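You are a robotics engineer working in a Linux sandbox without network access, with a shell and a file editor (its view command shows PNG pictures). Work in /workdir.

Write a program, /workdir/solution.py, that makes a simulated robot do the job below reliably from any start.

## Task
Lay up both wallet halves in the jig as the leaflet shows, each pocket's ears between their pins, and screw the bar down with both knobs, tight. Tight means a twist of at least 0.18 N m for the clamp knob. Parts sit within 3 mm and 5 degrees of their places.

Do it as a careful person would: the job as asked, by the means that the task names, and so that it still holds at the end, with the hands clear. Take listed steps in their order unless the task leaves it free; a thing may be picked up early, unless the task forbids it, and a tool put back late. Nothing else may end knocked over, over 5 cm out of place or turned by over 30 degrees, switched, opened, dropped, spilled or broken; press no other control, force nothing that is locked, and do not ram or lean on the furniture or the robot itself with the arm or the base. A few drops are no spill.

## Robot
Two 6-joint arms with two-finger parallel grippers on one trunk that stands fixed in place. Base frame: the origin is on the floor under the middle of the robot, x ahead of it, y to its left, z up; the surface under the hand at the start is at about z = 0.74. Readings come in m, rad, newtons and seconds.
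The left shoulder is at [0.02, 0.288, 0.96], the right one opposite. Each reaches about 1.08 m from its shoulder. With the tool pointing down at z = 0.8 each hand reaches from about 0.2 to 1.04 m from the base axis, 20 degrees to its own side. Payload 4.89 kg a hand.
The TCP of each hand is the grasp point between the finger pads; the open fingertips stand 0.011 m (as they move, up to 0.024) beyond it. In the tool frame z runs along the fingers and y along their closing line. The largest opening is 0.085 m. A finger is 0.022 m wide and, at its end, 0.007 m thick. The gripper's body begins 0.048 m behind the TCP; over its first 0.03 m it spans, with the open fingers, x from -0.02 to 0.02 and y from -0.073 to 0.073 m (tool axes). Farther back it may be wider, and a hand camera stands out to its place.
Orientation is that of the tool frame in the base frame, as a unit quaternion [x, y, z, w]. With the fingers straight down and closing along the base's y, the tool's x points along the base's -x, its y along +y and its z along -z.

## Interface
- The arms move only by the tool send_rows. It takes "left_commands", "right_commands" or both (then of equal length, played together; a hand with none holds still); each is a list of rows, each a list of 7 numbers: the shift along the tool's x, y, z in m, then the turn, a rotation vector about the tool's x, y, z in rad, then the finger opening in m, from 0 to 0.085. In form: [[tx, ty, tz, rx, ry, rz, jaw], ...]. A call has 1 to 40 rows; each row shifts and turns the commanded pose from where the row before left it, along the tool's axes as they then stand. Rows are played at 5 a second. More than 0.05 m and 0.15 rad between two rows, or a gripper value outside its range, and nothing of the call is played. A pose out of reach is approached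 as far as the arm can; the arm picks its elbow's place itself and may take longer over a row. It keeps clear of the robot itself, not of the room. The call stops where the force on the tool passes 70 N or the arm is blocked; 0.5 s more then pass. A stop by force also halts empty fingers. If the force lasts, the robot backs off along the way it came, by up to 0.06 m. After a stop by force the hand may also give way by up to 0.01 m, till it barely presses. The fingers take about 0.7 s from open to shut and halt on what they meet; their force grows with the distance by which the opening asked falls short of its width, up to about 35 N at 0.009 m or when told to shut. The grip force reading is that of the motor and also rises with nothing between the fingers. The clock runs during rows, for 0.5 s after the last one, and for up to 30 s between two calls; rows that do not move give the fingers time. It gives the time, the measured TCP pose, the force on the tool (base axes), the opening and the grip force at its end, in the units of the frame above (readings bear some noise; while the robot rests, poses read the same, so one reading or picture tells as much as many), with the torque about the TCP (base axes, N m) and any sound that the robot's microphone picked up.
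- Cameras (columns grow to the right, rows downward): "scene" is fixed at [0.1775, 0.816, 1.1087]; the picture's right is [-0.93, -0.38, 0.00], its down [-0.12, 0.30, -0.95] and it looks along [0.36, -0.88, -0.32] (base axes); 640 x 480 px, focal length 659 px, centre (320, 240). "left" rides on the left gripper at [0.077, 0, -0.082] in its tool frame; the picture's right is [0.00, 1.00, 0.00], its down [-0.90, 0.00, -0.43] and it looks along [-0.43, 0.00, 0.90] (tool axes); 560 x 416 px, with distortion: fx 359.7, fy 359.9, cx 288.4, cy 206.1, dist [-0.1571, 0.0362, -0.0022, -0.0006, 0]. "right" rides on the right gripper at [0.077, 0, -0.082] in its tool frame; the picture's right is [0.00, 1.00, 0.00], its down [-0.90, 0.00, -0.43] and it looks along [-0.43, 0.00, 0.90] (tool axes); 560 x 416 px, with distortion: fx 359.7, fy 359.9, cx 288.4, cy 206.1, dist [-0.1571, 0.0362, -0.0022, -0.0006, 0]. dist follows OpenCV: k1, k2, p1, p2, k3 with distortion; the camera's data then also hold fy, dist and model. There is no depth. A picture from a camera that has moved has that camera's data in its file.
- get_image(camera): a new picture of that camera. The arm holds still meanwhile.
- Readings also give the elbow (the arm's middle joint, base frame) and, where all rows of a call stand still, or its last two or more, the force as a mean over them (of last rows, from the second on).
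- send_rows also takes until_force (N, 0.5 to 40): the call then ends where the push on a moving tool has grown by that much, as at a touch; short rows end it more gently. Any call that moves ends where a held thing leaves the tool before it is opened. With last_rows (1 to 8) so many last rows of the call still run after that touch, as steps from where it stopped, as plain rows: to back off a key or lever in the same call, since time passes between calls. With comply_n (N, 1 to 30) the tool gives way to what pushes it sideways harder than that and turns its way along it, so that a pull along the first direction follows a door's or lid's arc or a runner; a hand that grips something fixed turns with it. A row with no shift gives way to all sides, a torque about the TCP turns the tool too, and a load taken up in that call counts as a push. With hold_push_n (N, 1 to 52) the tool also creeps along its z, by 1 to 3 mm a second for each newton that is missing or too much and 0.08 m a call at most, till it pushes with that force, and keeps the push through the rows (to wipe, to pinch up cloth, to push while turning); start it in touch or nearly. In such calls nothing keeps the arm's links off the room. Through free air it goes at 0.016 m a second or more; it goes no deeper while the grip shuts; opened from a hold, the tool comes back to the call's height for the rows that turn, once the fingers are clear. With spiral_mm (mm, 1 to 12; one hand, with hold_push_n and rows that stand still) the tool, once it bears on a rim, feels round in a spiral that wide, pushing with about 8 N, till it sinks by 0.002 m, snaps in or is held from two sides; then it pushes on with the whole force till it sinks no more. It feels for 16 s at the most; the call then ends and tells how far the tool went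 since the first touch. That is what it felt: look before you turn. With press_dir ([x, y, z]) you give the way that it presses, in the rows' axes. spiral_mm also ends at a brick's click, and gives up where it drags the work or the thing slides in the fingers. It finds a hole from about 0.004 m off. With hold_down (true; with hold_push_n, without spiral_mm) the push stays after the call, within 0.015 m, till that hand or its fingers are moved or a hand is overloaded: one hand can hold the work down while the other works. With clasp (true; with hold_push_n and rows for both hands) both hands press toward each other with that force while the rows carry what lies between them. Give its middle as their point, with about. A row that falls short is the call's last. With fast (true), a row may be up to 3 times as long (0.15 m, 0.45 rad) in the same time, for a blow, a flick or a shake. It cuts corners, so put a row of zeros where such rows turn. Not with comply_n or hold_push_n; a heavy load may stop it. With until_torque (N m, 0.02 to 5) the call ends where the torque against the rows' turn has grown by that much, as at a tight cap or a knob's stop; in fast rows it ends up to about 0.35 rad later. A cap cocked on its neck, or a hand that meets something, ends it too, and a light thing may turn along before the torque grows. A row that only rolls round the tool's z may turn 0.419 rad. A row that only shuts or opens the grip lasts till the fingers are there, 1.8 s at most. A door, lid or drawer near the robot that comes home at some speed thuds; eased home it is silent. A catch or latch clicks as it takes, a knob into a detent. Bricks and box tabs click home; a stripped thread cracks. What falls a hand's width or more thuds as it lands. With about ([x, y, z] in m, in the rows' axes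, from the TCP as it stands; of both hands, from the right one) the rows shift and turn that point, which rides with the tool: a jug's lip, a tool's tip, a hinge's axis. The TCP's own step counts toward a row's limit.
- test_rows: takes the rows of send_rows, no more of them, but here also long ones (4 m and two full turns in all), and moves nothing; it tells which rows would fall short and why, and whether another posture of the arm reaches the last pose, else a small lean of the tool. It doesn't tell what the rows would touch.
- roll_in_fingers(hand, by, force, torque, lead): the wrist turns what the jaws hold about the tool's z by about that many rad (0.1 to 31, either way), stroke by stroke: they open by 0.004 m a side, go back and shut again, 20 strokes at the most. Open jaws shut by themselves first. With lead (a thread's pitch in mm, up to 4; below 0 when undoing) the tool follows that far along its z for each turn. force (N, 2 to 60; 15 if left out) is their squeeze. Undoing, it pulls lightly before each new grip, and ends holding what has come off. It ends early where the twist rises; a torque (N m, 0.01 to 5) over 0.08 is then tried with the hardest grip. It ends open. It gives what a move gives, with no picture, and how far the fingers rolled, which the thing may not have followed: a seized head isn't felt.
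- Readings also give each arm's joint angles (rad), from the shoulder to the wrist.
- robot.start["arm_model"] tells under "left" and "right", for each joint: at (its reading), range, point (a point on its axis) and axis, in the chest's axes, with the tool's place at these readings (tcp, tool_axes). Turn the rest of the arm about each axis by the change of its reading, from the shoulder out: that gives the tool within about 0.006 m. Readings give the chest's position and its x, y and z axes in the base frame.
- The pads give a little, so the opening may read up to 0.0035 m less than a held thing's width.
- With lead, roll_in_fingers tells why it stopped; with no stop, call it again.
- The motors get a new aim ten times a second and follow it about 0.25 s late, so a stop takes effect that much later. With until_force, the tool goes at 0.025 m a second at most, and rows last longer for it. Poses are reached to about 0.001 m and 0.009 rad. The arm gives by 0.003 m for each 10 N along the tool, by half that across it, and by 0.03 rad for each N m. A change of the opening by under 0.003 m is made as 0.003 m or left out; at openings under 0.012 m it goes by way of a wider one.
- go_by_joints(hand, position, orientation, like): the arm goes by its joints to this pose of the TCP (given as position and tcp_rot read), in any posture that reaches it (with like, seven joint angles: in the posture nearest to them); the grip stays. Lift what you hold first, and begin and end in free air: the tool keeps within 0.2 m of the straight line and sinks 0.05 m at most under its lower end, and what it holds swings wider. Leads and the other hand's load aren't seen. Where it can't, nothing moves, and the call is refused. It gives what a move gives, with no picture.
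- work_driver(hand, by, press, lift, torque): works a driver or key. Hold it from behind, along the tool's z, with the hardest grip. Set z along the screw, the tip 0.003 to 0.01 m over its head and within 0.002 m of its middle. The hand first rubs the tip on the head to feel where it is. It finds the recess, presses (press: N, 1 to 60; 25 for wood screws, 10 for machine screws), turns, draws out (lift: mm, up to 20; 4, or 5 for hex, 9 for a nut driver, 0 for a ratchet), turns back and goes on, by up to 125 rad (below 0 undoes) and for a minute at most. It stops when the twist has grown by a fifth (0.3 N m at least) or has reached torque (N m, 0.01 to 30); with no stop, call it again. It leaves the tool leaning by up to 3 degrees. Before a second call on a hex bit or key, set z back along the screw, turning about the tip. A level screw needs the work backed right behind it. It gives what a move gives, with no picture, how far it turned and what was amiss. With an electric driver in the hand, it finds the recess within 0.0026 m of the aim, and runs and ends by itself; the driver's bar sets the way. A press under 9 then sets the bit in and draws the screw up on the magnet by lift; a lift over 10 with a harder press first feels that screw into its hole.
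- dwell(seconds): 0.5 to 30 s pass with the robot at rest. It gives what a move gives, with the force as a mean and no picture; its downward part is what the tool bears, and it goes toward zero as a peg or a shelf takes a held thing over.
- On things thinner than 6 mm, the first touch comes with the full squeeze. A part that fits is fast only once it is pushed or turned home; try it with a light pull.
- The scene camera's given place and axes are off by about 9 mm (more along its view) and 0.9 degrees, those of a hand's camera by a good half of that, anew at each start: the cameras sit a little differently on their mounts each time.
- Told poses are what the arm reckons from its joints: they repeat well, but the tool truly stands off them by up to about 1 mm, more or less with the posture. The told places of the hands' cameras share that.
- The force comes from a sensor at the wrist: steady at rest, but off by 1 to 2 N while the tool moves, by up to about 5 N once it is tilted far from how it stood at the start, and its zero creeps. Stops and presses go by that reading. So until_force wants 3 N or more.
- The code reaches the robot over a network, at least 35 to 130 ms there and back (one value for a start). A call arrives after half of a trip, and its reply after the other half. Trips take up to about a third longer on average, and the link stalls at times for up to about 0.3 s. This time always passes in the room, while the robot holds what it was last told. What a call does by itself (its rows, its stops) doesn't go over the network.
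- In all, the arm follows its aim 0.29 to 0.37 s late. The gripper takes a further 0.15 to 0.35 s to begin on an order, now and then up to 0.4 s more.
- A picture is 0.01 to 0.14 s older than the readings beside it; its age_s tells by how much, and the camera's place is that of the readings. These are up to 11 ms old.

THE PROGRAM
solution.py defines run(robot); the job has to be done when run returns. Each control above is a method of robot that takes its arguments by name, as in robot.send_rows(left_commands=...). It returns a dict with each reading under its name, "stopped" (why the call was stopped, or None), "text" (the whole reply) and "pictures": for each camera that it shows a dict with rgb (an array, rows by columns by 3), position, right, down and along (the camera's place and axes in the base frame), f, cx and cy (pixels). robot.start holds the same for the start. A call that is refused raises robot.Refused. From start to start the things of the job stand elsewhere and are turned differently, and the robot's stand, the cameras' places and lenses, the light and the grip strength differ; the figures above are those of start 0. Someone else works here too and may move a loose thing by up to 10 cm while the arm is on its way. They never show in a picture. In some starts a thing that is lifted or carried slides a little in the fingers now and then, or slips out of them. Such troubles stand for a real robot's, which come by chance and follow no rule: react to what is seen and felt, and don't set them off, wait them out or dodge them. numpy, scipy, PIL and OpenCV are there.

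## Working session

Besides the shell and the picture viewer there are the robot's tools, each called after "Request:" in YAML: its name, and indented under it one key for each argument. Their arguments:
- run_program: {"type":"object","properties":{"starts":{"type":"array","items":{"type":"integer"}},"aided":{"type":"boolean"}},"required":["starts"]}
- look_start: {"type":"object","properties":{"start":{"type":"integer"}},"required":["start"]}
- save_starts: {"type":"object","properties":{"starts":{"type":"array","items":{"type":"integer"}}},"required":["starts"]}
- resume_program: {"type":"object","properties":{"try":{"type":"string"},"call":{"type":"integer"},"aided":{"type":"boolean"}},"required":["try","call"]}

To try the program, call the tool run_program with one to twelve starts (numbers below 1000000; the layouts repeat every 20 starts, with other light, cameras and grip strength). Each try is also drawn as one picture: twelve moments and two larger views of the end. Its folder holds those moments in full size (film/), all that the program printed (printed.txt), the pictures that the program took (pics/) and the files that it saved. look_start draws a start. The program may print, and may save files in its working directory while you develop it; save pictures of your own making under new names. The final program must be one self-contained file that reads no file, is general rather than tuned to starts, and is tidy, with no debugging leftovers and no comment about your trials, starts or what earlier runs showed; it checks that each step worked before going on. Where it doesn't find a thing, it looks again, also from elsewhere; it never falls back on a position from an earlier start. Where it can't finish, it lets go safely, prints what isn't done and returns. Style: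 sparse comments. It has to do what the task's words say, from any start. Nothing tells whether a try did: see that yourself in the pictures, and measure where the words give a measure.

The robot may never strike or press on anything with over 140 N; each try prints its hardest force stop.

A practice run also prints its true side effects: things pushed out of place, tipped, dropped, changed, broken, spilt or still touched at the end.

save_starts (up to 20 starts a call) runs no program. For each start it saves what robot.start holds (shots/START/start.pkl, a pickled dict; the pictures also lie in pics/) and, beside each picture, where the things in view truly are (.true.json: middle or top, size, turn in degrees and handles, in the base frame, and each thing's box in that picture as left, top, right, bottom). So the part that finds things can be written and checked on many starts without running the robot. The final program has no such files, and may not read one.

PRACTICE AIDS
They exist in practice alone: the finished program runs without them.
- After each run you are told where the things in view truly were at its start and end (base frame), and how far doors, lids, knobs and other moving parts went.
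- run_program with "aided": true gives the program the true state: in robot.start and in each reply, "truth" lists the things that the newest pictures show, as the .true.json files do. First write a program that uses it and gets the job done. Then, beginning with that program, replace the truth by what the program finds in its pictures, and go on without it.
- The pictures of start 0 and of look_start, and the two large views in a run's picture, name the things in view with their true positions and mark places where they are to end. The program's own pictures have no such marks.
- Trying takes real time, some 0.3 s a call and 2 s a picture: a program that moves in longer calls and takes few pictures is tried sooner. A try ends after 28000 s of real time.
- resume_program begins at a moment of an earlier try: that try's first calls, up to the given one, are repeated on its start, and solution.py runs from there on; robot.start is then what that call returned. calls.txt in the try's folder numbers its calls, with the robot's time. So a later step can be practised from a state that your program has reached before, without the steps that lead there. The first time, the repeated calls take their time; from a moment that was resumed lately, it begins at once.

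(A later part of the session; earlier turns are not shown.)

```bash
cd /workdir && sed -n 1,480p solution.py
```

```text
"""Lay up both wallet halves in the jig and screw the clamp bar down.

Things are described by their edges, in millimetres: x runs toward the ears,
y to the left, z up from the underside. Poses are 4 x 4 matrices in metres.
"""
from collections import namedtuple
from dataclasses import dataclass, replace

import cv2
import numpy as np
from numpy.linalg import inv, norm
from scipy.ndimage import gaussian_filter1d
from scipy.spatial.transform import Rotation

MM = 0.001
TABLE = 0.74
BOARD = TABLE + 9 * MM
RISER = TABLE + 18 * MM


class Trouble(Exception):
    """A step went wrong."""


# Poses

def frame(x=0.0, y=0.0, z=0.0, yaw=0.0, pitch=0.0):
    pose = np.eye(4)
    pose[:3, :3] = Rotation.from_euler('ZY', [yaw, pitch]).as_matrix()
    pose[:3, 3] = x, y, z
    return pose


def twist(vector):
    pose = np.eye(4)
    pose[:3, :3] = Rotation.from_rotvec(vector[3:]).as_matrix()
    pose[:3, 3] = vector[:3]
    return pose


def difference(a, b):
    """Shift and turn from pose a to pose b, in a's axes."""
    step = inv(a) @ b
    return np.r_[step[:3, 3], Rotation.from_matrix(step[:3, :3]).as_rotvec()]


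def placed(pose, points):
    return points @ pose[:3, :3].T + pose[:3, 3]


def raised(pose, height):
    return frame(z=height) @ pose


def heading(pose):
    return np.arctan2(pose[1, 0], pose[0, 0])


def lean(pose):
    return np.arccos(min(1.0, abs(pose[2, 2])))


def wrap(angle, period=2 * np.pi):
    return (angle + period / 2) % period - period / 2


def unit(vectors):
    return vectors / (norm(vectors, axis=-1, keepdims=True) + 1e-12)


# A hand's pose is that of its TCP, with z up the fingers and x away from the camera.
TOOL = frame(pitch=np.pi)
MOUNT = TOOL @ frame(76.8 * MM, 0, -81.4 * MM, pitch=-np.radians(25.5)) @ frame(yaw=np.pi / 2)


# Shapes

def falling(profiles):
    """Drop per pixel along profiles that are sampled outward, every half pixel."""
    return -2 * gaussian_filter1d(profiles, 1.6, axis=1, order=1, mode='nearest')


# A contrast rates each step of colour profiles as an edge; 1 is the faintest that counts.

def tint(red, green, blue, faintest):
    weights = unit(np.array([red, green, blue], float)) / faintest
    return lambda profiles: falling(profiles @ weights)


def any_colour(profiles):
    return norm(falling(profiles), axis=2) / 2.5


def black(profiles):
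    """The inside is dark; the background is brighter or, even in shadow, browner."""
    red, green, blue = profiles.transpose(2, 0, 1)
    brown = 200 * np.maximum(red - blue, 0) / (green + 10)
    dark_inside = np.roll(green, 4, axis=1) < 1.3 * np.median(green[:, 0]) + 10
    return dark_inside * np.maximum(-falling(green) / 2, -falling(green + brown) / 5)


class Rim:
    """Silhouette of an upright prism with a counterclockwise outline; `near` includes the foot of its near side."""

    def __init__(self, outline, low, high, contrast, spacing=3.0, near=True, closed=True):
        corners = np.array([*outline, outline[0]] if closed else outline, float)
        points, tangents = [], []
        for a, b in zip(corners, corners[1:]):
            count = max(1, round(norm(b - a) / spacing))
            points += [a + (b - a) * (i + 0.5) / count for i in range(count)]
            tangents += [unit(b - a)] * count
        self.points = np.array(points) * MM
        self.tangents = np.c_[tangents, np.zeros(len(points))]
        self.normals = np.cross(self.tangents, [0, 0, 1])
        self.sides = np.rint(np.arctan2(self.normals[:, 1], self.normals[:, 0]) * 2 / np.pi + 0.01) % 4
        if np.ptp(corners, axis=0).max() < 27:
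            self.sides[:] = 0
        self.low, self.high, self.contrast, self.near = low * MM, high * MM, contrast, near

    def edges(self, eye):
        facing = ((eye[:2] - self.points) * self.normals[:, :2]).sum(1) > 0
        points = np.c_[self.points, np.where(facing, self.low, self.high)]
        return [column[~facing | self.near] for column in (points, self.tangents, self.normals, self.sides)]


class Posts:
    """Both flanks of upright round posts, at the given heights."""

    def __init__(self, places, radius, heights, contrast):
        self.axes = np.array([(*place, z) for place in places for z in heights]) * MM
        self.radius, self.contrast = radius * MM, contrast

    def edges(self, eye):
        flank = unit(np.cross(eye - self.axes, [0, 0, 1]))
        normals = np.r_[flank, -flank]
        points = np.r_[self.axes, self.axes] + normals * self.radius
        return [points, np.tile([0.0, 0.0, 1.0], (len(points), 1)), normals, np.zeros(len(points))]


def oblong(x0, x1, y0, y1):
    return [(x0, y0), (x1, y0), (x1, y1), (x0, y1)]


def circle(x, y, radius, count=16):
    angles = np.arange(count) * 2 * np.pi / count
    return np.c_[x + radius * np.cos(angles), y + radius * np.sin(angles)]


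def mirrored(half):
    """A closed outline from its right half, given from back to front."""
    return half + [(x, -y) for x, y in reversed(half) if y]


def box(x0, x1, y0, y1, z0, z1):
    return np.array([[x0, y0, z0], [x1, y1, z1]]) * MM


@dataclass(eq=False)
class Shape:
    name: str
    features: list
    solids: list        # boxes that hide what is behind the thing
    patches: list       # points on it, with limits for their brightness, redness and yellowness
    period: float = 2 * np.pi
    covers: tuple = ()  # blocks that ride on the thing and hide its own edges

    def edges(self, eye):
        """Points, tangents, outward normals and side numbers of the edges seen from `eye`."""
        rows = [feature.edges(eye) for feature in self.features]
        for i, row in enumerate(rows):
            row[3] = row[3] + 4 * i
        return [np.concatenate(column) for column in zip(*rows)]

    def blocks(self, pose):
        return [(pose, solid) for solid in self.solids]


# Pictures

def fingertip(gap):
    """How far the fingertips stand beyond the TCP at this opening."""
    return np.sqrt(0.0575 ** 2 - (gap / 2 - 0.0057) ** 2) - 0.033


def gripper_blocks(hand, gap):
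    y, z = gap / 2 / MM, -fingertip(gap) / MM
    solids = [box(-30, 30, -78, 78, 44, 70)]
    for sign in (1, -1):
        solids += [box(-12.5, 12.5, sign * (y - 1), sign * (y + 10), z - 1, z + 42),
                   box(-14, 14, sign * (y + 4), sign * (y + 20), z + 22, 50),
                   box(-20, 20, sign * (y + 4), sign * 76, z + 40, 50)]
    return [(hand, solid) for solid in solids]


Trace = namedtuple('Trace', 'points sides pixels across strength')


class View:
    """A hand camera's picture. `fix` leads from the camera's told pose to its true one."""

    def __init__(self, picture, fix, gap, balance=1.0, mount=MOUNT):
        left, _, right = np.linalg.svd(np.array([picture[k] for k in ('right', 'down', 'along')]).T)
        self.told = frame(*picture['position'])
        self.told[:3, :3] = left @ right
        self.pose = self.told @ fix
        self.hand = self.told @ inv(mount)
        self.blocks = gripper_blocks(self.hand, gap)
        self.image = np.float32(picture['rgb'] * balance)
        self.focal = np.array([picture['f'], picture.get('fy', picture['f'])])
        self.centre = np.array([picture['cx'], picture['cy']])
        self.lens = picture.get('dist', np.zeros(5))

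    def project(self, points, pose=None):
        q = placed(inv(self.pose if pose is None else pose), points)
        depth = np.maximum(q[..., 2], 1e-3)
        x, y = q[..., 0] / depth, q[..., 1] / depth
        k1, k2, p1, p2, k3 = self.lens
        r = x * x + y * y
        gain = 1 + r * (k1 + r * (k2 + r * k3))
        bent = np.stack([x * gain + 2 * p1 * x * y + p2 * (r + 2 * x * x),
                         y * gain + 2 * p2 * x * y + p1 * (r + 2 * y * y)], -1)
        return np.clip(bent * self.focal + self.centre, -1e4, 1e4)

    def sees(self, points, blocks=(), border=4):
        pixels = self.project(points)
        seen = ((pixels > border) & (pixels < np.array(self.image.shape[1::-1]) - 1 - border)).all(-1)
        for pose, solid in [*self.blocks, *blocks]:
            back = inv(pose)
            eye = placed(back, self.pose[:3, 3])
            shares = (solid - eye) / (placed(back, points) - eye + 1e-12)[..., None, :]
            enter, leave = shares.min(-2).max(-1), shares.max(-2).min(-1)
            seen &= (enter > leave) | (enter > 1) | (leave < 0)
        return seen

    def sample(self, pixels):
        grid = pixels.reshape(len(pixels), -1, 2).astype(np.float32)
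        colours = cv2.remap(self.image, grid, None, cv2.INTER_LINEAR, borderMode=cv2.BORDER_REPLICATE)
        return colours.reshape(*pixels.shape[:-1], 3)

    def trace(self, shape, pose, blocks, reach):
        """Look for each visible edge point of the shape within `reach` pixels of where it should be."""
        columns = shape.edges(placed(inv(pose), self.pose[:3, 3]))
        covers = [(pose @ place, solid) for place, solid in shape.covers]
        seen = self.sees(placed(pose, columns[0]), [*blocks, *covers])
        points, tangents, normals, sides = (column[seen] for column in columns)
        if not len(points):
            return Trace(points, sides, points[:, :2], points[:, :2], sides)
        pixels = self.project(placed(pose, points))
        along = unit(self.project(placed(pose, points + 0.1 * MM * tangents)) - pixels)
        across = along[:, ::-1] * [1, -1]
        outward = self.project(placed(pose, points + 0.1 * MM * normals)) - pixels
        across *= np.sign((outward * across).sum(1, keepdims=True))

        steps = np.arange(-reach - 2, reach + 2.1, 0.5)
        line = pixels[:, None] + across[:, None] * steps[:, None]
        profile = sum(self.sample(line + along[:, None] * k) for k in (-1.5, 0, 1.5)) / 3
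        response = np.concatenate([feature.contrast(profile[sides // 4 == i])
                                   for i, feature in enumerate(shape.features)])
        rows = np.arange(len(points))
        best = (response * np.exp(-0.7 * (steps / reach) ** 2) * (abs(steps) <= reach)).argmax(1)
        # The contrast picks the edge; the whole change of colour there gives its exact place.
        slope = falling(profile)
        change = (slope * unit(slope[rows, best])[:, None]).sum(2)
        peak = np.where(abs(np.arange(len(steps)) - best[:, None]) <= 2, change, -np.inf).argmax(1)
        before, at, after = (change[rows, peak + k] for k in (-1, 0, 1))
        offset = steps[peak] + 0.25 * (before - after) / np.minimum(before - 2 * at + after, -1e-6)
        strength = np.where((at >= before) & (at >= after), response[rows, best], 0)
        return Trace(points, sides, pixels + across * np.clip(offset, -20, 20)[:, None], across, strength)


# quality is the share of edge points found, averaged over the shape's sides.
Fit = namedtuple('Fit', 'pose fix quality matched')

FLAT = np.array([30, 30, 0.02, 0.1, 0.1, 500]) * MM
NEARLY_FLAT = np.array([30, 30, 0.7, 3, 3, 500]) * MM
LOOSE = np.array([30, 30, 10, 100, 100, 500]) * MM
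GRIPPED = np.array([10, 2, 10, 20, 300, 100]) * MM
MOUNTING = np.array([6, 6, 6, 12, 12, 12]) * MM
FIXED = np.full(6, 1e-6)


def fit(views, shape, guess, spread=FLAT, blocks=(), reaches=(9, 6, 4, 3, 3), fix_spread=FIXED):
    """Move the shape, and the camera's mount if free, until the edges lie on the pictures'."""
    prior = np.r_[spread, fix_spread] ** -2
    free = np.flatnonzero(prior < 1e11)
    cameras = [view.pose for view in views]
    state = np.zeros(12)

    def misses(state, traces):
        pose, fix = guess @ twist(state[:6]), twist(state[6:])
        return np.concatenate([((view.project(placed(pose, t.points), camera @ fix) - t.pixels) * t.across).sum(1)
                               for view, camera, t in zip(views, cameras, traces)])

    for reach in reaches:
        traces = [view.trace(shape, guess @ twist(state[:6]), blocks, reach) for view in views]
        strength = np.concatenate([trace.strength for trace in traces])
        trust = np.clip((strength - 1) / 2, 0, 1)
        for _ in range(4):
            miss = misses(state, traces)
            slopes = np.array([misses(state + 1e-6 * np.eye(12)[i], traces) - miss for i in free]) / 1e-6
            weighted = slopes * trust / (1 + (miss / (0.33 * reach)) ** 2) ** 2
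            state[free] -= np.linalg.solve(weighted @ slopes.T + np.diag(prior[free]),
                                           weighted @ miss + prior[free] * state[free])
        for view, camera in zip(views, cameras):
            view.pose = camera @ twist(state[6:])
    matched = (abs(misses(state, traces)) < 1.2) & (strength > 1)
    sides = np.concatenate([trace.sides for trace in traces])
    shares = [matched[sides == side].mean() for side in set(sides) if (sides == side).sum() >= 5]
    return Fit(guess @ twist(state[:6]), twist(state[6:]), np.mean(shares or [0]), matched.sum())


def has_colours(view, shape, pose):
    """Whether the shape's patches, as far as they show, have their brightness, redness and yellowness."""
    shown = 0
    for points, limits in shape.patches:
        points = placed(pose, np.array(points) * MM)
        points = points[view.sees(points)]
        if len(points):
            shown += 1
            red, green, blue = np.log(np.median(view.sample(view.project(points)), 0) + 8)
            colour = np.exp((red + green + blue) / 3) - 8, red - green, green - blue
            if not all(low <= value <= high for value, (low, high) in zip(colour, limits)):
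                return False
    return shown > 0


def edge_field(view, grid, height):
    """Edge directions, as doubled angles, in the picture laid flat on a level plane."""
    points = np.dstack([grid, np.full(grid.shape[:2], height)])
    flat = cv2.GaussianBlur(np.sqrt(view.sample(view.project(points))), (0, 0), 0.7)
    slope = np.gradient(flat, axis=0) + 1j * np.gradient(flat, axis=1)
    doubled = (slope ** 2).sum(2)
    doubled *= cv2.erode(view.sees(points).astype(np.uint8), np.ones((5, 5))) / (abs(doubled) + 0.15)
    return cv2.GaussianBlur(np.dstack([doubled.real, doubled.imag]).astype(np.float32), (0, 0), 0.8)


def candidates(view, shape, floor, count):
    """The poses on a level floor at which the shape's outline best meets the picture's edges."""
    rims = [feature for feature in shape.features if isinstance(feature, Rim)]
    radius = max(norm(rim.points, axis=1).max() for rim in rims)
    cell = np.clip(radius / 32, 1.3 * MM, 3 * MM)
    eye, along = view.pose[:3, 3], view.pose[:3, 2]
    middle = eye + along * (floor - eye[2]) / along[2]
    axis = np.arange(-1, 1, cell / (eye[2] - floor)) * (eye[2] - floor)
    grid = np.stack(np.meshgrid(axis, axis, indexing='ij'), -1) + middle[:2]
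    margin = int(radius / cell) + 2
    fields = {height: np.pad(edge_field(view, grid, floor + height), [(margin, margin)] * 2 + [(0, 0)])
              for height in {round(rim.high, 2): rim.high for rim in rims}.values()}

    yaws = np.linspace(0, shape.period, int(shape.period * radius / cell / 2) + 1, endpoint=False)
    scores = np.zeros((len(yaws), *grid.shape[:2]), np.float32)
    for score, yaw in zip(scores, yaws):
        turn = frame(yaw=yaw)[:2, :2]
        for height, edges in fields.items():
            template = np.zeros((2 * margin + 1, 2 * margin + 1, 2), np.float32)
            for rim in rims:
                if round(rim.high, 2) == round(height, 2):
                    cells = np.rint(rim.points @ turn.T / cell).astype(int) + margin
                    doubled = (rim.normals[:, :2] @ turn.T @ [1, 1j]) ** 2
                    template[cells[:, 0], cells[:, 1]] = np.c_[doubled.real, doubled.imag]
            score += cv2.matchTemplate(edges, template, cv2.TM_CCORR)

    poses = []
    for _ in range(count):
        k, i, j = np.unravel_index(scores.argmax(), scores.shape)
        poses.append(frame(*grid[i, j], floor, yaws[k]))
        close = norm(grid - grid[i, j], axis=2) < 12 * MM
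        scores[(abs(wrap(yaws - yaws[k], shape.period)) < 0.5)[:, None, None] & close] = -np.inf
    return poses


def search(view, shape, floor, least):
    """All sightings of the shape in the picture that reach this quality, the best first."""
    outline = shape.edges(np.array([0, 0, 1.0]))[0]
    sightings = []
    for pose in candidates(view, shape, floor, 10):
        flat = fit([view], shape, pose, FLAT)
        loose = fit([view], shape, flat.pose, LOOSE)
        found = loose if loose.quality > flat.quality + 0.05 else flat
        if (found.quality > least and view.sees(placed(found.pose, outline)).mean() > 0.6
                and has_colours(view, shape, found.pose)):
            sightings.append(found)
    return sorted(sightings, key=lambda found: -found.quality)


# The things

LEATHER = 1.6
BED_Y, BED_TOP = 56, 27
STUD_X, STUD_Y, STUD_TOP = -22, 110, 60
SPACER_TOP, BAR_TOP, THREAD_START = 35, 51, 57
STUDS = [(STUD_X, STUD_Y), (STUD_X, -STUD_Y)]
PINS = [(x, bed + y) for bed in (BED_Y, -BED_Y) for x in (-57.9, 0.5, 14.5, 28.5, 42.5, 56.5)
        for y in (31.75, -31.75)]

JIG = Shape(
    'jig',
    [*(Rim(oblong(-65.5, 69.5, y - 29.4, y + 29.4), 17, BED_TOP, tint(0, 0, 1, 3), 4) for y in (BED_Y, -BED_Y)),
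     Rim(oblong(-89.85, 89.85, -134.7, 134.7), 0, 16.4, tint(1, -1, 0, 1), 4, near=False),
     Rim(oblong(-86, -75.6, -45.1, 45.1), 17, 17, tint(1, 1, 1, 6)),
     *(Rim(circle(x, y, 10.1, 24), 17, SPACER_TOP, tint(-1, 0, 2, 1.5), near=False) for x, y in STUDS),
     Posts(PINS, 1.25, (31, 34.5), tint(0, 1, -1, 1.5))],
    [*(box(-65, 69, y - 29, y + 29, 17, 26.5) for y in (BED_Y, -BED_Y)),
     *(box(x - 3, x + 3, y - 3, y + 3, 17, STUD_TOP) for x, y in STUDS)],
    [([(x, 0, 17) for x in (-65, -45, 10, 30, 50, 70)], ((12, 140), (-0.05, 0.45), (-0.05, 0.45)))])

GREY = (-0.2, 0.26), (-0.2, 0.22)
ON_TOP = [(x, y, LEATHER) for x in (-24, 12, 22) for y in (-17, 17)]
BAND = [(-43, -20.5), (-29, -22.25), (-29, 22.25), (-43, 20.5)]
SKIVED = mirrored([(-29, -22.25), (33, -30), (33, -37.5), (43, -37.5), (43, -30), (41.7, -18), (41, 0)])
TOOLED = mirrored([(-39, -30), (29, -30), (29, -37.5), (39, -37.5), (39, -30), (38.3, -20), (36, -10), (32, 0)])
STAR = circle(0, 0, 1, 10) * np.tile([[13], [5.3]], (5, 1)) - [5, 0]
GEAR = [r * np.array([np.cos(a), np.sin(a)]) for notch in range(0, 360, 45)
        for a, r in zip(np.radians([-13.5, -8, 0, 8, 13.5]) + np.radians(notch), (15, 13.45, 12.8, 13.45, 15))]

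LINING = Shape(
    'lining',
    [Rim(oblong(-68, 68, -30, 30), 0, LEATHER, black)],
    [box(-69, 69, -31, 31, 0, LEATHER)],
    [([(x, y, LEATHER) for y in (-20, -10, 0, 10, 20)], ((4, 80), *GREY)) for x in (-62, 0, 62)], np.pi)
TAN = Shape(
    'tan pocket',
    [Rim(SKIVED, LEATHER, LEATHER, tint(1, -1.2, 0, 1), closed=False),
     Rim(BAND, LEATHER, LEATHER, tint(1, 0.3, -1.3, 1))],
    [box(-44, 44, -31, 31, 0, LEATHER), box(32, 44, -38.5, 38.5, 0, LEATHER)],
    [(ON_TOP, ((12, 130), (0.39, 0.9), (0.15, 0.95)))])
NATURAL = Shape(
    'natural pocket',
    [Rim(SKIVED, 0, LEATHER, tint(1, 0, 0, 2), closed=False), Rim(BAND, 0, LEATHER, tint(1, 1, 1, 2.5))],
    TAN.solids,
    [(ON_TOP, ((40, 245), (0.1, 0.39), (0.1, 0.5)))])
RED = Shape(
    'red pocket',
    [Rim(TOOLED, 0, LEATHER, tint(1, -2, 0, 1.5)), Rim(STAR, LEATHER, LEATHER, tint(-1, 0, 0, 3), 4)],
    [box(-40, 40, -31, 31, 0, LEATHER), box(28, 40, -38.5, 38.5, 0, LEATHER)],
    [(ON_TOP, ((10, 130), (0.4, 1.6), (-0.2, 0.35)))])
BAR = Shape(
    'clamp bar',
    [Rim(oblong(-123, 123, -12.1, 12.1), 16, 16, any_colour, 4),
     *(Rim(circle(x, 0, 3.5)[::-1], 16, 16, tint(1, 1, 1, 4)) for x in (STUD_Y, -STUD_Y))],
    [box(-124, 124, -13, 13, 0, 16)],
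    [([(x, 0, 16) for x in range(-95, 96, 10)], ((28, 245), (0.1, 0.5), (0.1, 0.6)))], np.pi)
KNOB = Shape(
    'knob',
    [Rim(GEAR, 4, 16, any_colour), Rim(circle(0, 0, 3.2)[::-1], 16, 16, tint(0, 0, 1, 2))],
    [box(-16, 16, -16, 16, 0, 16)],
    [([(x, y, 16) for x, y in circle(0, 0, 8, 8)], ((4, 125), *GREY))], np.pi / 4)


@dataclass(eq=False)
class Part:
    """A shape with the way to handle it."""
    shape: Shape
    rest: float     # the height it lies on at first
    width: float    # between the fingers
    grip_x: float   # where the fingers take it
    tips: float     # height of the fingertips over its underside
    entry: float    # its underside clears the pins or studs at this height in the jig
    lowest: float   # the fingertips go no deeper into the jig than this
    slack: float    # no corner of it may end farther over or under its place

    @property
    def top(self):
        return self.shape.solids[0][1, 2]

    @property
    def opening(self):
        return self.width + 10 * MM

    @property
    def grip(self):
        return frame(self.grip_x, 0, self.tips + fingertip(self.width))


def part_of(shape, rest, *millimetres):
    return Part(shape, rest, *np.array(millimetres) * MM)


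LINING_PART = part_of(LINING, RISER, 60, -22, -7, 44, BED_TOP + 1, 3.5)
TAN_PART = part_of(TAN, RISER, 75, 34, -7, 44, 19, 3)
```

```bash
cd /workdir && sed -n 480,960p solution.py
```

```text
TAN_PART = part_of(TAN, RISER, 75, 34, -7, 44, 19, 3)
NATURAL_PART = part_of(NATURAL, RISER, 75, 34, -7, 44, 19, 3)
RED_PART = part_of(RED, RISER, 75, 30, -7, 44, 19, 3)
BAR_PART = part_of(BAR, BOARD, 24, -53, 3, 64, SPACER_TOP + 1, 6)
KNOB_PART = part_of(KNOB, BOARD, 28, 0, 3, 64, BAR_TOP + 1, 4)

# The leaflet's layers, bottom first, each with the x of its middle in the jig.
LAYERS = [(LINING_PART, 2), (TAN_PART, 11.5), (NATURAL_PART, -2.5), (TAN_PART, -16.5), (RED_PART, -26.5)]


# The arms

OPEN = 0.085
CLEAR = TABLE + 0.14
JITTER = np.array([1.2, 1.2, 1.2, 11, 11, 11]) * MM


class Arm:
    """`pose` is the commanded pose, from which rows count. The arm follows it to within JITTER."""

    def __init__(self, robot, name):
        self.robot, self.name = robot, name
        self.side = 1 if name == 'left' else -1
        self.reply = robot.start
        self.bias = np.zeros(3)
        self.pose = self.measured()
        self.jaw = OPEN
        self.fix, self.balance = np.eye(4), 1.0
        # The camera may be told to sit farther along its view than usual.
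        height = placed(inv(self.pose), np.array(robot.start['pictures'][name]['position']))[2] - MOUNT[2, 3]
        self.mount = MOUNT @ frame(z=(height - np.clip(height, -0.5 * MM, 0.5 * MM)) / MOUNT[2, 2])

    def read(self, what):
        return np.array(self.reply[f'{self.name}_{what}'])

    def measured(self):
        tool = frame(*self.read('position') - self.bias)
        tool[:3, :3] = Rotation.from_quat(self.read('tcp_rot')).as_matrix()
        return tool @ inv(TOOL)

    def reconcile(self, seen, gain):
        miss = difference(self.pose, seen)
        self.pose = seen if norm(miss[3:]) > 0.05 else self.pose @ twist(miss * np.where(abs(miss) > JITTER, 1, gain))

    def unwound(self, pose):
        """The pose's yaw, counted the way that the wrist can turn there, and its remaining tilt."""
        bearing = np.arctan2(pose[1, 3] - 0.288 * self.side, pose[0, 3] - 0.02)
        yaw = bearing + wrap(heading(pose) - bearing)
        return np.r_[yaw, Rotation.from_matrix((frame(yaw=-yaw) @ pose)[:3, :3]).as_rotvec()]

    def send(self, steps, **options):
        rows = [[*map(float, step), float(self.jaw)] for step in steps]
        for first in range(0, len(rows), 40):
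            self.reply = self.robot.send_rows(**{f'{self.name}_commands': rows[first:first + 40]}, **options)
            if self.reply['stopped']:
                break

    def move(self, target, step=0.04, touch=None):
        """Go straight to the target, or only till a push of `touch` newtons. Tell whether it got there."""
        start, end = (np.r_[pose[:3, 3], self.unwound(pose)] for pose in (self.pose, target))
        count = max(norm((end - start)[:3]) / step, abs(end - start)[3:].sum() / min(0.13, 5 * step), 1)
        if touch:
            shares = np.linspace(0, 1, int(np.ceil(count)) + 1)
        else:
            shares = (1 - np.cos(np.linspace(0, np.pi, int(np.ceil(count * np.pi / 2)) + 1))) / 2
        path = [frame(*at[:4]) @ twist(np.r_[0, 0, 0, at[4:]]) @ TOOL for at in start + np.outer(shares, end - start)]
        steps = [difference(a, b) for a, b in zip(path, path[1:])]
        self.send(steps + [np.zeros(6)], **({'until_force': touch} if touch else {}))
        miss = difference(target, self.measured())
        arrived = not self.reply['stopped'] and norm(miss[:3]) < 6 * MM and norm(miss[3:]) < 0.05
        self.pose = target
        if not arrived:
            self.reconcile(self.measured(), 0)
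        return arrived

    def go(self, target, step=0.04):
        if not self.move(target, step) and (self.reply['stopped'] or not self.move(target, step)):
            raise Trouble(f'the {self.name} hand did not get there ({self.reply["stopped"] or "out of reach"})')

    def rise(self, height, step=0.02):
        if self.pose[2, 3] < height:
            self.move(raised(self.pose, height - self.pose[2, 3]), step)

    def travel(self, target):
        self.rise(CLEAR)
        self.move(target)

    def grip(self, opening):
        self.jaw = np.clip(opening, 0, OPEN)
        self.send([np.zeros(6)])

    def holds(self, part):
        return abs(self.read('finger_gap') - part.width - 0.5 * MM) < 3.5 * MM

    def roll(self, angle, torque):
        """Screw the thing between the fingers in. Tell whether the twist reached `torque`."""
        self.reply = self.robot.roll_in_fingers(hand=self.name, by=angle, force=15, torque=torque, lead=1.0)
        self.pose, self.jaw = self.measured(), float(self.read('finger_gap'))
        return 'rose to the torque' in (self.reply['stopped'] or '')

    def look(self):
        picture = self.robot.get_image(camera=self.name)['pictures'][self.name]
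        view = View(picture, self.fix, float(self.read('finger_gap')), self.balance, self.mount)
        self.bias = self.read('position') - view.hand[:3, 3]
        self.reconcile(view.hand, np.repeat([0.3, 0.15], 3))
        return view


# The job

OVERVIEW = TABLE + 0.32
CARRY = TABLE + 0.1
ATTEMPTS = 6
TWISTS = 0.2, 0.27, 0.35
JIG_LOOKOUTS = [(0.55, 0), (0.45, -0.1), (0.68, -0.1), (0.68, 0.15), (0.45, 0.15), (0.55, 0.35)]
# These count from the jig, with y toward the arm's own side.
PART_LOOKOUTS = [(-0.08, 0.32), (-0.02, 0.3), (-0.08, 0.14), (-0.16, 0.34), (-0.06, 0.46)]
OVER_JIG = (-0.06, 0)


def upright(pose, height):
    return frame(pose[0, 3], pose[1, 3], height, heading(pose))


def turned_toward(pose, shape, yaw):
    """Of the poses that look alike for this shape, the one that heads nearest to `yaw`."""
    return pose @ frame(yaw=shape.period * round(wrap(yaw - heading(pose)) / shape.period))


def best_fit(views, part, guess, least, *spreads):
    """Fit a part that may have shifted, or swung about the line between the fingers; None if it is not there."""
    fits = [fit(views, part.shape, guess, spread) for spread in spreads]
    if fits[0].quality < 0.9:
        pivot = frame(part.grip_x)
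        slips = [frame(pitch=pitch) for pitch in np.radians([4, -4, 9, -9, 15, -15, 22, -22, 30, -30])]
        slips += [frame(x * MM) for x in (5, -5, 10, -10)]
        slips += [frame(yaw=yaw) for yaw in np.radians([11, -11, 22]) if part is KNOB_PART]
        fits += [fit(views, part.shape, guess @ pivot @ slip @ inv(pivot), spreads[-1]) for slip in slips]
        fits.append(fit(views, part.shape, guess, spreads[-1], reaches=(24, 16, 10, 6, 4, 3, 3)))
    found = max(fits, key=lambda found: found.quality * found.matched * (1.25 if found is fits[0] else 1))
    return found.pose if found.quality > least and has_colours(views[-1], part.shape, found.pose) else None


def level_fit(views, part, pose):
    """One picture leaves open how high a thing lies. Move it along that line of sight till all pictures agree."""
    ray = (views[0].pose - pose)[:3, 3]
    guesses = [upright(frame(*ray * (z - pose[2, 3]) / ray[2]) @ pose, z) for z in TABLE + np.arange(0, 60, 9) * MM]
    return max((fit(views, part.shape, guess) for guess in guesses), key=lambda found: found.quality).pose


def resting_pose(view, part, guess):
    """Fit a loose part, and level it if it lies flat on a known floor; None if it is not there."""
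    pose = best_fit([view], part, guess, 0.65, FLAT, LOOSE)
    for floor in (part.rest, TABLE, BOARD):
        if pose is not None and abs(pose[2, 3] - floor) < 3 * MM and lean(pose) < 0.05:
            return fit([view], part.shape, upright(pose, floor)).pose
    return pose


def lies_at(part, pose, place):
    (x0, y0, _), (x1, y1, _) = part.shape.solids[0]
    corners = np.array([(x, y, 0) for x in (x0, x1) for y in (y0, y1)])
    heights = placed(inv(place) @ pose, corners)[:, 2]
    return norm((pose - place)[:2, 3]) < 2.2 * MM and abs(heights).max() < part.slack


class Job:
    def __init__(self, robot):
        self.arms = [Arm(robot, 'left'), Arm(robot, 'right')]
        self.jig = None
        self.laid = []
        self.taken = None

    # The jig

    def laden_jig(self):
        things = [(JIG, np.eye(4)), *self.laid]
        return replace(JIG, covers=[block for shape, place in things for block in shape.blocks(place)])

    def find_jig(self, arm):
        near = [] if self.jig is None else [self.jig[:2, 3] + OVER_JIG]
        for x, y in near + [(x, y * arm.side) for x, y in JIG_LOOKOUTS]:
            arm.travel(frame(x, y, OVERVIEW))
            found = search(arm.look(), self.laden_jig(), TABLE, 0.6)
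            if found:
                self.jig = upright(found[0].pose, TABLE)
                return True
        return False

    def calibrate(self, arm):
        """Find the camera's true mount and its white from views of the empty jig."""
        views = []
        for yaw, pitch, distance, y in [(0, 0.3, 0.27, 0), (-1.4, 0.15, 0.26, 0), (0, -0.2, 0.22, 0.04),
                                        (1.4, 0.15, 0.26, 0), (0, 0, 0.2, -0.04)]:
            hand = frame(yaw=yaw * arm.side, pitch=pitch)
            aim = self.jig[:3, 3] + [0, y * arm.side, BED_TOP * MM]
            arm.move(frame(*aim - placed(hand @ MOUNT, np.array([0, 0, distance]))) @ hand)
            views.append(arm.look())
        found = fit(views, self.laden_jig(), self.jig, FLAT, (), (24, 16, 10, 6, 4, 3, 3), MOUNTING)
        if found.quality < 0.75:
            return False
        arm.fix, self.jig = found.fix, found.pose
        beds = placed(self.jig, np.array([(x, y, BED_TOP) for x in (-40, -20, 0) for y in (BED_Y, -BED_Y)]) * MM)
        white = np.median(views[0].sample(views[0].project(beds)), 0)
        arm.balance = white.mean() / white
        return True

    def track_jig(self, views, blocks):
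        """The jig's pose as these very pictures show it."""
        found = fit(views, self.laden_jig(), self.jig, NEARLY_FLAT, blocks)
        if found.quality < 0.5 or found.matched < 30:
            raise Trouble('the jig is not where it was')
        self.jig = upright(found.pose, TABLE)
        return found.pose

    def look_from(self, arm, lookout):
        x, y = (0.6, 0) if self.jig is None else self.jig[:2, 3]
        arm.travel(frame(x + lookout[0], y + lookout[1] * arm.side, OVERVIEW))

    def park(self, arm):
        self.look_from(arm, PART_LOOKOUTS[0])

    def survey(self):
        self.park(self.arms[1])
        for arm in self.arms:
            if not any(self.find_jig(arm) and self.calibrate(arm) for _ in range(3)):
                raise Trouble(f'the {arm.name} camera did not find the jig')
            self.park(arm)

    # Taking a part

    def is_laid(self, view, part, pose):
        laid = [view.project((self.jig @ place)[:3, 3]) for shape, place in self.laid if shape is part.shape]
        return any(norm(view.project(pose[:3, 3]) - pixel) < 14 for pixel in laid)

    def facing(self, arm, part, pose, attempt=0):
        """Of the part's poses that look alike, the one to take it by."""
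        if part is BAR_PART:
            yaw = -0.6 * arm.side
        elif part is KNOB_PART:
            yaw = 0.8 * arm.side * (0, 1, -1, 2)[attempt % 4]
        else:
            yaw = heading(self.jig) if norm((pose - self.jig)[:2, 3]) < 0.1 else 0
        return turned_toward(pose, part.shape, yaw)

    def find(self, arm, part, lookouts):
        """The pose of such a part that is not laid yet, or None."""
        for lookout in lookouts:
            self.look_from(arm, lookout)
            far = arm.look()
            floors = (part.rest, TABLE + 35 * MM) if lookout is OVER_JIG else (part.rest,)
            sightings = [found for floor in floors for found in search(far, part.shape, floor, 0.79)
                         if not self.is_laid(far, part, found.pose)]
            if sightings:
                pose = self.facing(arm, part, max(sightings, key=lambda found: found.quality).pose)
                arm.jaw = part.opening
                arm.move(upright(pose, pose[2, 3] + 80 * MM) @ part.grip)
                near = arm.look()
                pose = resting_pose(near, part, level_fit([far, near], part, pose))
                if pose is not None and not self.is_laid(near, part, pose):
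                    return pose
        return None

    def push_back(self, arm, pose):
        """Push leather that leans off its riser back onto it, by its lower edge."""
        uphill = np.sign(pose[2, 1])
        hand = upright(pose, BOARD - 1.5 * MM + fingertip(OPEN)) @ frame(y=uphill * 8 * MM)
        arm.rise(hand[2, 3] + 30 * MM)
        arm.jaw = OPEN
        arm.go(raised(hand, 30 * MM), 0.015)
        arm.move(hand, 2 * MM, touch=3)
        arm.move(arm.pose @ frame(y=uphill * 23 * MM), 3 * MM, touch=15)

    def shallow_grip(self, arm, part, pose):
        """The fingers have met something beside the part. A thick one can still be gripped above that."""
        tips = (inv(pose) @ arm.measured())[2, 3] - fingertip(part.opening) + 0.7 * MM
        if tips < part.top - 4.5 * MM:
            return raised(part.grip, tips - part.tips)
        if part.rest == RISER and abs(pose[2, 3] - RISER) < 5 * MM and abs(pose[2, 1]) > 0.1:
            self.push_back(arm, pose)
        raise Trouble(f'the fingers met something beside the {part.shape.name}')

    def take(self, arm, part, pose):
        """Grip the part and lift it. Return its pose in the hand."""
        grip, arm.jaw = part.grip, part.opening
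        arm.go(raised(pose @ grip, 30 * MM), 0.015)
        for _ in range(3):
            if not arm.move(pose @ grip, 4 * MM, touch=6):
                grip = self.shallow_grip(arm, part, pose)
                arm.go(pose @ grip)
            view = arm.look()
            pose = resting_pose(view, part, pose)
            miss = np.full(6, np.inf) if pose is None else difference(pose @ grip, arm.pose)
            if norm(miss[:3]) > 5 * MM or norm(miss[3:]) > 0.15:
                raise Trouble(f'the {part.shape.name} has moved')
            if norm(miss[:3]) < 1.2 * MM and norm(miss[3:]) < 0.04:
                break
        self.taken = arm, part, arm.pose
        arm.grip(part.width - 9 * MM)
        if arm.holds(part):
            arm.move(raised(arm.pose, CARRY - pose[2, 3]), 0.015)
        if not arm.holds(part):
            raise Trouble(f'the {part.shape.name} is not in the fingers')
        return inv(view.hand) @ pose

    def release(self, arm, part):
        arm.grip(part.width + 8 * MM)
        self.taken = None

    def let_go(self):
        """Put back whatever is held where it was taken, and free the fingers."""
        if self.taken:
            arm, part, origin = self.taken
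            if arm.holds(part) and norm((arm.pose - origin)[:3, 3]) > 3 * MM:
                above = raised(origin, CARRY - part.rest)
                arm.rise(above[2, 3])
                arm.move(above, 0.025)
                arm.move(raised(origin, 25 * MM), 0.015)
                arm.move(origin, 2 * MM, touch=4)
            self.release(arm, part)

    # Setting a part into the jig

    def see_hold(self, arm, part, hold):
        """Take a picture. Return it, and how the part sits in the hand now."""
        if not arm.holds(part):
            raise Trouble(f'the {part.shape.name} slipped out')
        view = arm.look()
        pose = best_fit([view], part, view.hand @ hold, 0.55, GRIPPED)
        if pose is None:
            raise Trouble(f'the {part.shape.name} is not seen in the fingers')
        hold = inv(view.hand) @ pose
        return view, hold @ frame(yaw=-heading(hold)) if part is KNOB_PART else hold

    def align(self, arm, part, target, hold, tolerance):
        """Bring the held part near `target` in the jig. Return its hold and the jig's pose, seen in one picture."""
        jig = self.jig
        for _ in range(4):
            hand = jig @ target @ inv(hold)
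            arm.go(hand, 0.025)
            view, hold = self.see_hold(arm, part, hold)
            jig = self.track_jig([view], part.shape.blocks(view.hand @ hold))
            miss = difference(jig @ target, hand @ hold)
            if norm(miss[:3]) + 0.06 * norm(miss[3:]) < tolerance:
                return hold, jig
        raise Trouble(f'the {part.shape.name} could not be lined up')

    def insert(self, arm, part, place, hold):
        """Carry the held part over its place and lower it in."""
        high = raised(place, CARRY - TABLE - place[2, 3])
        entry = raised(place, part.entry - place[2, 3])
        back = (self.jig @ high @ inv(hold))[0, 3] - arm.pose[0, 3]
        if back < -0.03:
            arm.move(frame(back) @ arm.pose, 0.025)
        hold, jig = self.align(arm, part, high, hold, 6 * MM)
        for x, y in [(0, 0), (0, 0), (0.7, 0), (-0.7, 0), (0, 0.7), (0, -0.7)]:
            shift = frame(x * MM, y * MM)
            hold, jig = self.align(arm, part, shift @ entry, hold, 2 * MM)
            above = jig @ shift @ entry @ inv(hold)
            depth = min(part.entry - place[2, 3], (inv(jig) @ above)[2, 3] - fingertip(part.width) - part.lowest)
            arm.go(above, 4 * MM)
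            arm.move(raised(above, -depth), 1.5 * MM, touch=6)
            short = arm.measured()[2, 3] - (above[2, 3] - depth)
            before = hold
            _, hold = self.see_hold(arm, part, hold)
            swing = difference(before, hold)
            if short < 2 * MM and abs(swing[2]) < 2 * MM and abs(swing[4]) < 0.04:
                return
            arm.move(raised(above, 2 * MM + 0.09 * abs(swing[4])), 5 * MM)
        raise Trouble(f'the {part.shape.name} does not go down into its place')

    def inspect(self, arm, part, place):
        """Look at the part in the jig, from more sides if it seems amiss. Return its pose there, or None."""
        views, lies = [], None
        for x, y, z in [(0, 0, 0.055), (-0.02, 0.06, 0.08), (-0.02, -0.06, 0.08)]:
            arm.go(self.jig @ place @ part.grip @ frame(x, y, z), 0.02 if arm.pose[2, 3] < CLEAR else 0.04)
            views.append(arm.look())
            pose = best_fit(views, part, self.jig @ place, 0.6, LOOSE)
            jig = self.track_jig(views, part.shape.blocks(self.jig @ place if pose is None else pose))
            lies = None if pose is None else inv(jig) @ pose
            if lies is not None and lies_at(part, lies, place):
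                break
        return lies

    def install(self, arm, part, place):
        """Bring a part into its place. Return the arm that did it."""
        carried = False
        for attempt in range(ATTEMPTS + 1):
            if part is BAR_PART:
                place = inv(self.jig) @ self.facing(arm, part, self.jig @ place)
            try:
                lies = self.inspect(arm, part, place) if carried else None
                if lies is not None and lies_at(part, lies, place):
                    self.laid.append((part.shape, place))
                    return arm
                if attempt == ATTEMPTS:
                    break
                lookouts = [OVER_JIG, *PART_LOOKOUTS] if carried else [*PART_LOOKOUTS, OVER_JIG]
                pose = self.find(arm, part, lookouts) if lies is None else self.jig @ lies
                if pose is None:
                    self.park(arm)
                    arm = self.arms[arm is self.arms[0]]
                    raise Trouble(f'no {part.shape.name} was found')
                hold = self.take(arm, part, self.facing(arm, part, pose, attempt))
                carried = True
                self.insert(arm, part, place, hold)
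                self.release(arm, part)
                arm.rise(arm.pose[2, 3] + 30 * MM, 0.01)
                trouble = Trouble(f'the {part.shape.name} does not stay in its place')
            except Trouble as latest:
                trouble = latest
                self.let_go()
                self.find_jig(arm)
        raise trouble

    # The knobs

    def screw(self, arm, pose):
        """Turn the knob at this pose in the jig till it is tight. Tell whether it got so."""
        hand = self.jig @ pose @ KNOB_PART.grip
        arm.go(raised(hand, 25 * MM), 0.015)
        if not arm.move(hand, 3 * MM, touch=6):
            raise Trouble('the fingers met something beside the knob')
        tight = any(arm.roll(15, TWISTS[0]) for _ in range(4))
        for torque in TWISTS[1:]:
            arm.roll(0.6, torque)
        arm.rise(arm.pose[2, 3] + 30 * MM, 0.01)
        return tight

    def clamp(self, arm, seat):
        """Set a knob on its stud and screw it down, till it is seen on the bar and felt to be tight."""
        arm = self.install(arm, KNOB_PART, raised(seat, (THREAD_START - BAR_TOP - 0.5) * MM))
        tight, trouble = False, Trouble('the knob does not get tight')
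        for _ in range(ATTEMPTS):
            try:
                arm.jaw = KNOB_PART.width + 16 * MM
                lies = self.inspect(arm, KNOB_PART, raised(seat, 3 * MM))
                if lies is None or norm((lies - seat)[:2, 3]) > 4 * MM:
                    raise Trouble('the knob is not on its stud')
                gap = max(0, lies[2, 3] - seat[2, 3])
                if tight and gap < 2.5 * MM:
                    return
                tight = self.screw(arm, raised(seat, gap))
            except Trouble as latest:
                trouble = latest
                self.find_jig(arm)
        raise trouble

    def steps(self):
        """The leaflet's steps, each as its name, its action and that action's arguments."""
        ahead = 1 if np.cos(heading(self.jig)) > -0.3 else -1
        steps = [(f'{arm.name} layer {level + 1} ({part.shape.name})', self.install, arm, part,
                  frame(x * MM, ahead * arm.side * BED_Y * MM, (BED_TOP + level * LEATHER) * MM))
                 for level, (part, x) in enumerate(LAYERS) for arm in self.arms]
        steps.append(('clamp bar', self.install, self.arms[1], BAR_PART,
                      frame(STUD_X * MM, 0, (SPACER_TOP + 0.7) * MM, np.pi / 2)))
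        seats = [frame(STUD_X * MM, ahead * arm.side * STUD_Y * MM, BAR_TOP * MM) for arm in self.arms]
        return steps + [(f'{arm.name} knob', self.clamp, arm, seat) for arm, seat in zip(self.arms, seats)]

    def clear(self):
        for arm in self.arms:
            if arm.pose[2, 3] < OVERVIEW - 0.01:
                self.park(arm)


def run(robot):
    job = Job(robot)
    steps = [('the whole lay-up',)]
    try:
        job.survey()
        steps = job.steps()
        while steps:
            _, action, *arguments = steps[0]
            action(*arguments)
            steps.pop(0)
            job.clear()
    except (Trouble, robot.Refused) as trouble:
        print(f'Stopped: {trouble}. Not done: {", ".join(step[0] for step in steps)}.')
        job.let_go()
        job.clear()
```

```bash
cd /workdir && ls runs | tail -8 && cat runs/043_start218/printed.txt | tail -60 && sed -n 30,75p runs/043_start218/calls.txt | cut -c1-200
```

```text
041_start216
041_start217
041_start218
041_start219
041_start227
041_start229
042_start212
043_start218
39 the left hand did not get there (stopped in row 23 (left hand): the he
51 the fingers met something beside the lining
62 the fingers met something beside the lining
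73 the fingers met something beside the lining
84 the fingers met something beside the lining
95 the fingers met something beside the lining
Stopped: the fingers met something beside the lining. Not done: left layer 1 (lining).
2] yaw -93.0 tilt 0
[33 80s] FIND left lining (728.4 440.4 758.0|y-3.35 p-0.00 r-0.00) q1.00/130   TRUE err [-0.6 -0.6 -0.2] yaw -93.0 tilt 0
[36 85s]   fit take (728.3 440.4 758.0|y-3.41 p-0.00 r0.00) q0.99/71 inhand (22.2 0.2 -12.6|y0.14 p0.00 r-0.19)   TRUE err [-0.7 -0.6 -0.2] yaw -93.0 tilt 0
[39 95s]   ROBOT send_rows ['stopped in row 23 (left hand): the held thing left the tool; the commanded pose is now the measured one'] [0.706, 0.0776, 0.8528] [0.4, 0.8, -0.4] 0.0509
[39 95s] TROUBLE the left hand did not get there (stopped in row 23 (left hand): the held thing left the tool; the commanded pose is now the measured one)
[43 100s] JIG True (724.3 19.3 740.0|y-0.02 p0.00 r0.00) best q0.83   TRUE err [-0.7 -0.7  0. ] yaw -90.0 tilt 0
[45 108s]   fit inspect (725.8 83.3 773.6|y-0.68 p0.06 r11.49) q0.94/109 inhand (21.6 7.5 -60.9|y-0.80 p0.18 r11.28)   TRUE err [-1.2 -0.9 -0.6] yaw -91.0 tilt 13
[45 108s]   jig (723.7 19.5 740.1|y-0.07 p-0.03 r0.06) q0.93/242
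[47 110s]   fit inspect (725.7 83.1 774.1|y-0.68 p-0.06 r13.08) q0.91/187 inhand (42.1 -53.2 -85.0|y-0.84 p0.07 r12.90)   TRUE err [-1.3 -1.1 -0.1] yaw -91.0 tilt 13
[47 110s]   jig (723.7 19.5 740.2|y-0.05 p-0.03 r0.04) q0.94/467
[49 114s]   fit inspect (725.7 83.1 774.1|y-0.68 p-0.04 r13.20) q0.89/279 inhand (41.9 67.0 -84.9|y-0.80 p0.08 r13.02)   TRUE err [-1.3 -1.1 -0.1] yaw -91.0 tilt 13
[49 114s]   jig (723.8 19.4 740.1|y-0.06 p-0.05 r-0.01) q0.91/745
[49 114s] INSPECT left lining (array([ -0.1,   7.6,   7. , 230.5,  -1. , -10.9]), np.False_)
[51 119s]   ROBOT send_rows ["stopped in row 7 (left hand): the force on the tool changed by as much as was asked; the commanded pose now lies on the row's line, as far along as the tool got"] [0.7045, 0.0806, 0.7985] [0.2, -0.8, 1.8] 0.0712
[51 119s] TROUBLE the fingers met something beside the lining
[54 124s] JIG True (724.0 19.4 740.0|y-0.12 p0.00 r0.00) best q0.79   TRUE err [-1.  -0.6  0. ] yaw -90.0 tilt 0
[56 131s]   fit inspect (725.8 83.5 773.4|y-0.66 p0.12 r11.25) q0.94/108 inhand (21.5 7.5 -60.3|y-0.76 p0.37 r11.18)   TRUE err [-1.2 -0.6 -0.8] yaw -91.0 tilt 13
[56 131s]   jig (723.8 19.7 740.0|y-0.05 p-0.04 r0.05) q0.92/238
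[58 134s]   fit inspect (725.7 83.3 774.2|y-0.66 p0.05 r13.43) q0.92/187 inhand (41.6 -53.2 -85.0|y-0.77 p0.31 r13.36)   TRUE err [-1.3 -0.9 -0. ] yaw -91.0 tilt 13
[58 134s]   jig (723.9 19.7 740.1|y-0.03 p-0.04 r0.05) q0.95/472
[60 137s]   fit inspect (725.7 83.3 774.2|y-0.65 p0.04 r13.43) q0.92/285 inhand (42.0 67.3 -85.2|y-0.75 p0.27 r13.35)   TRUE err [-1.3 -0.9 -0. ] yaw -91.0 tilt 13
[60 137s]   jig (723.8 19.7 
30 75.8 s send_rows
31 75.9 s get_image
32 80.2 s send_rows
33 80.3 s get_image
34 82.7 s send_rows
35 85.2 s send_rows
36 85.3 s get_image
37 87.4 s send_rows
38 90.1 s send_rows
39 95.2 s send_rows
40 96.5 s send_rows
41 97.9 s send_rows
42 100.4 s send_rows
43 100.5 s get_image
44 107.9 s send_rows
45 108.0 s get_image
46 110.3 s send_rows
47 110.4 s get_image
48 113.9 s send_rows
49 113.9 s get_image
50 117.4 s send_rows
51 119.4 s send_rows
52 121.7 s send_rows
53 124.2 s send_rows
54 124.2 s get_image
55 131.2 s send_rows
56 131.3 s get_image
57 133.6 s send_rows
58 133.7 s get_image
59 137.1 s send_rows
60 137.1 s get_image
61 140.6 s send_rows
62 142.6 s send_rows
63 144.9 s send_rows
64 147.4 s send_rows
65 147.4 s get_image
66 154.3 s send_rows
67 154.4 s get_image
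68 156.7 s send_rows
69 156.8 s get_image
70 160.2 s send_rows
71 160.2 s get_image
72 163.7 s send_rows
73 165.8 s send_rows
74 168.0 s send_rows
75 170.5 s send_rows
```

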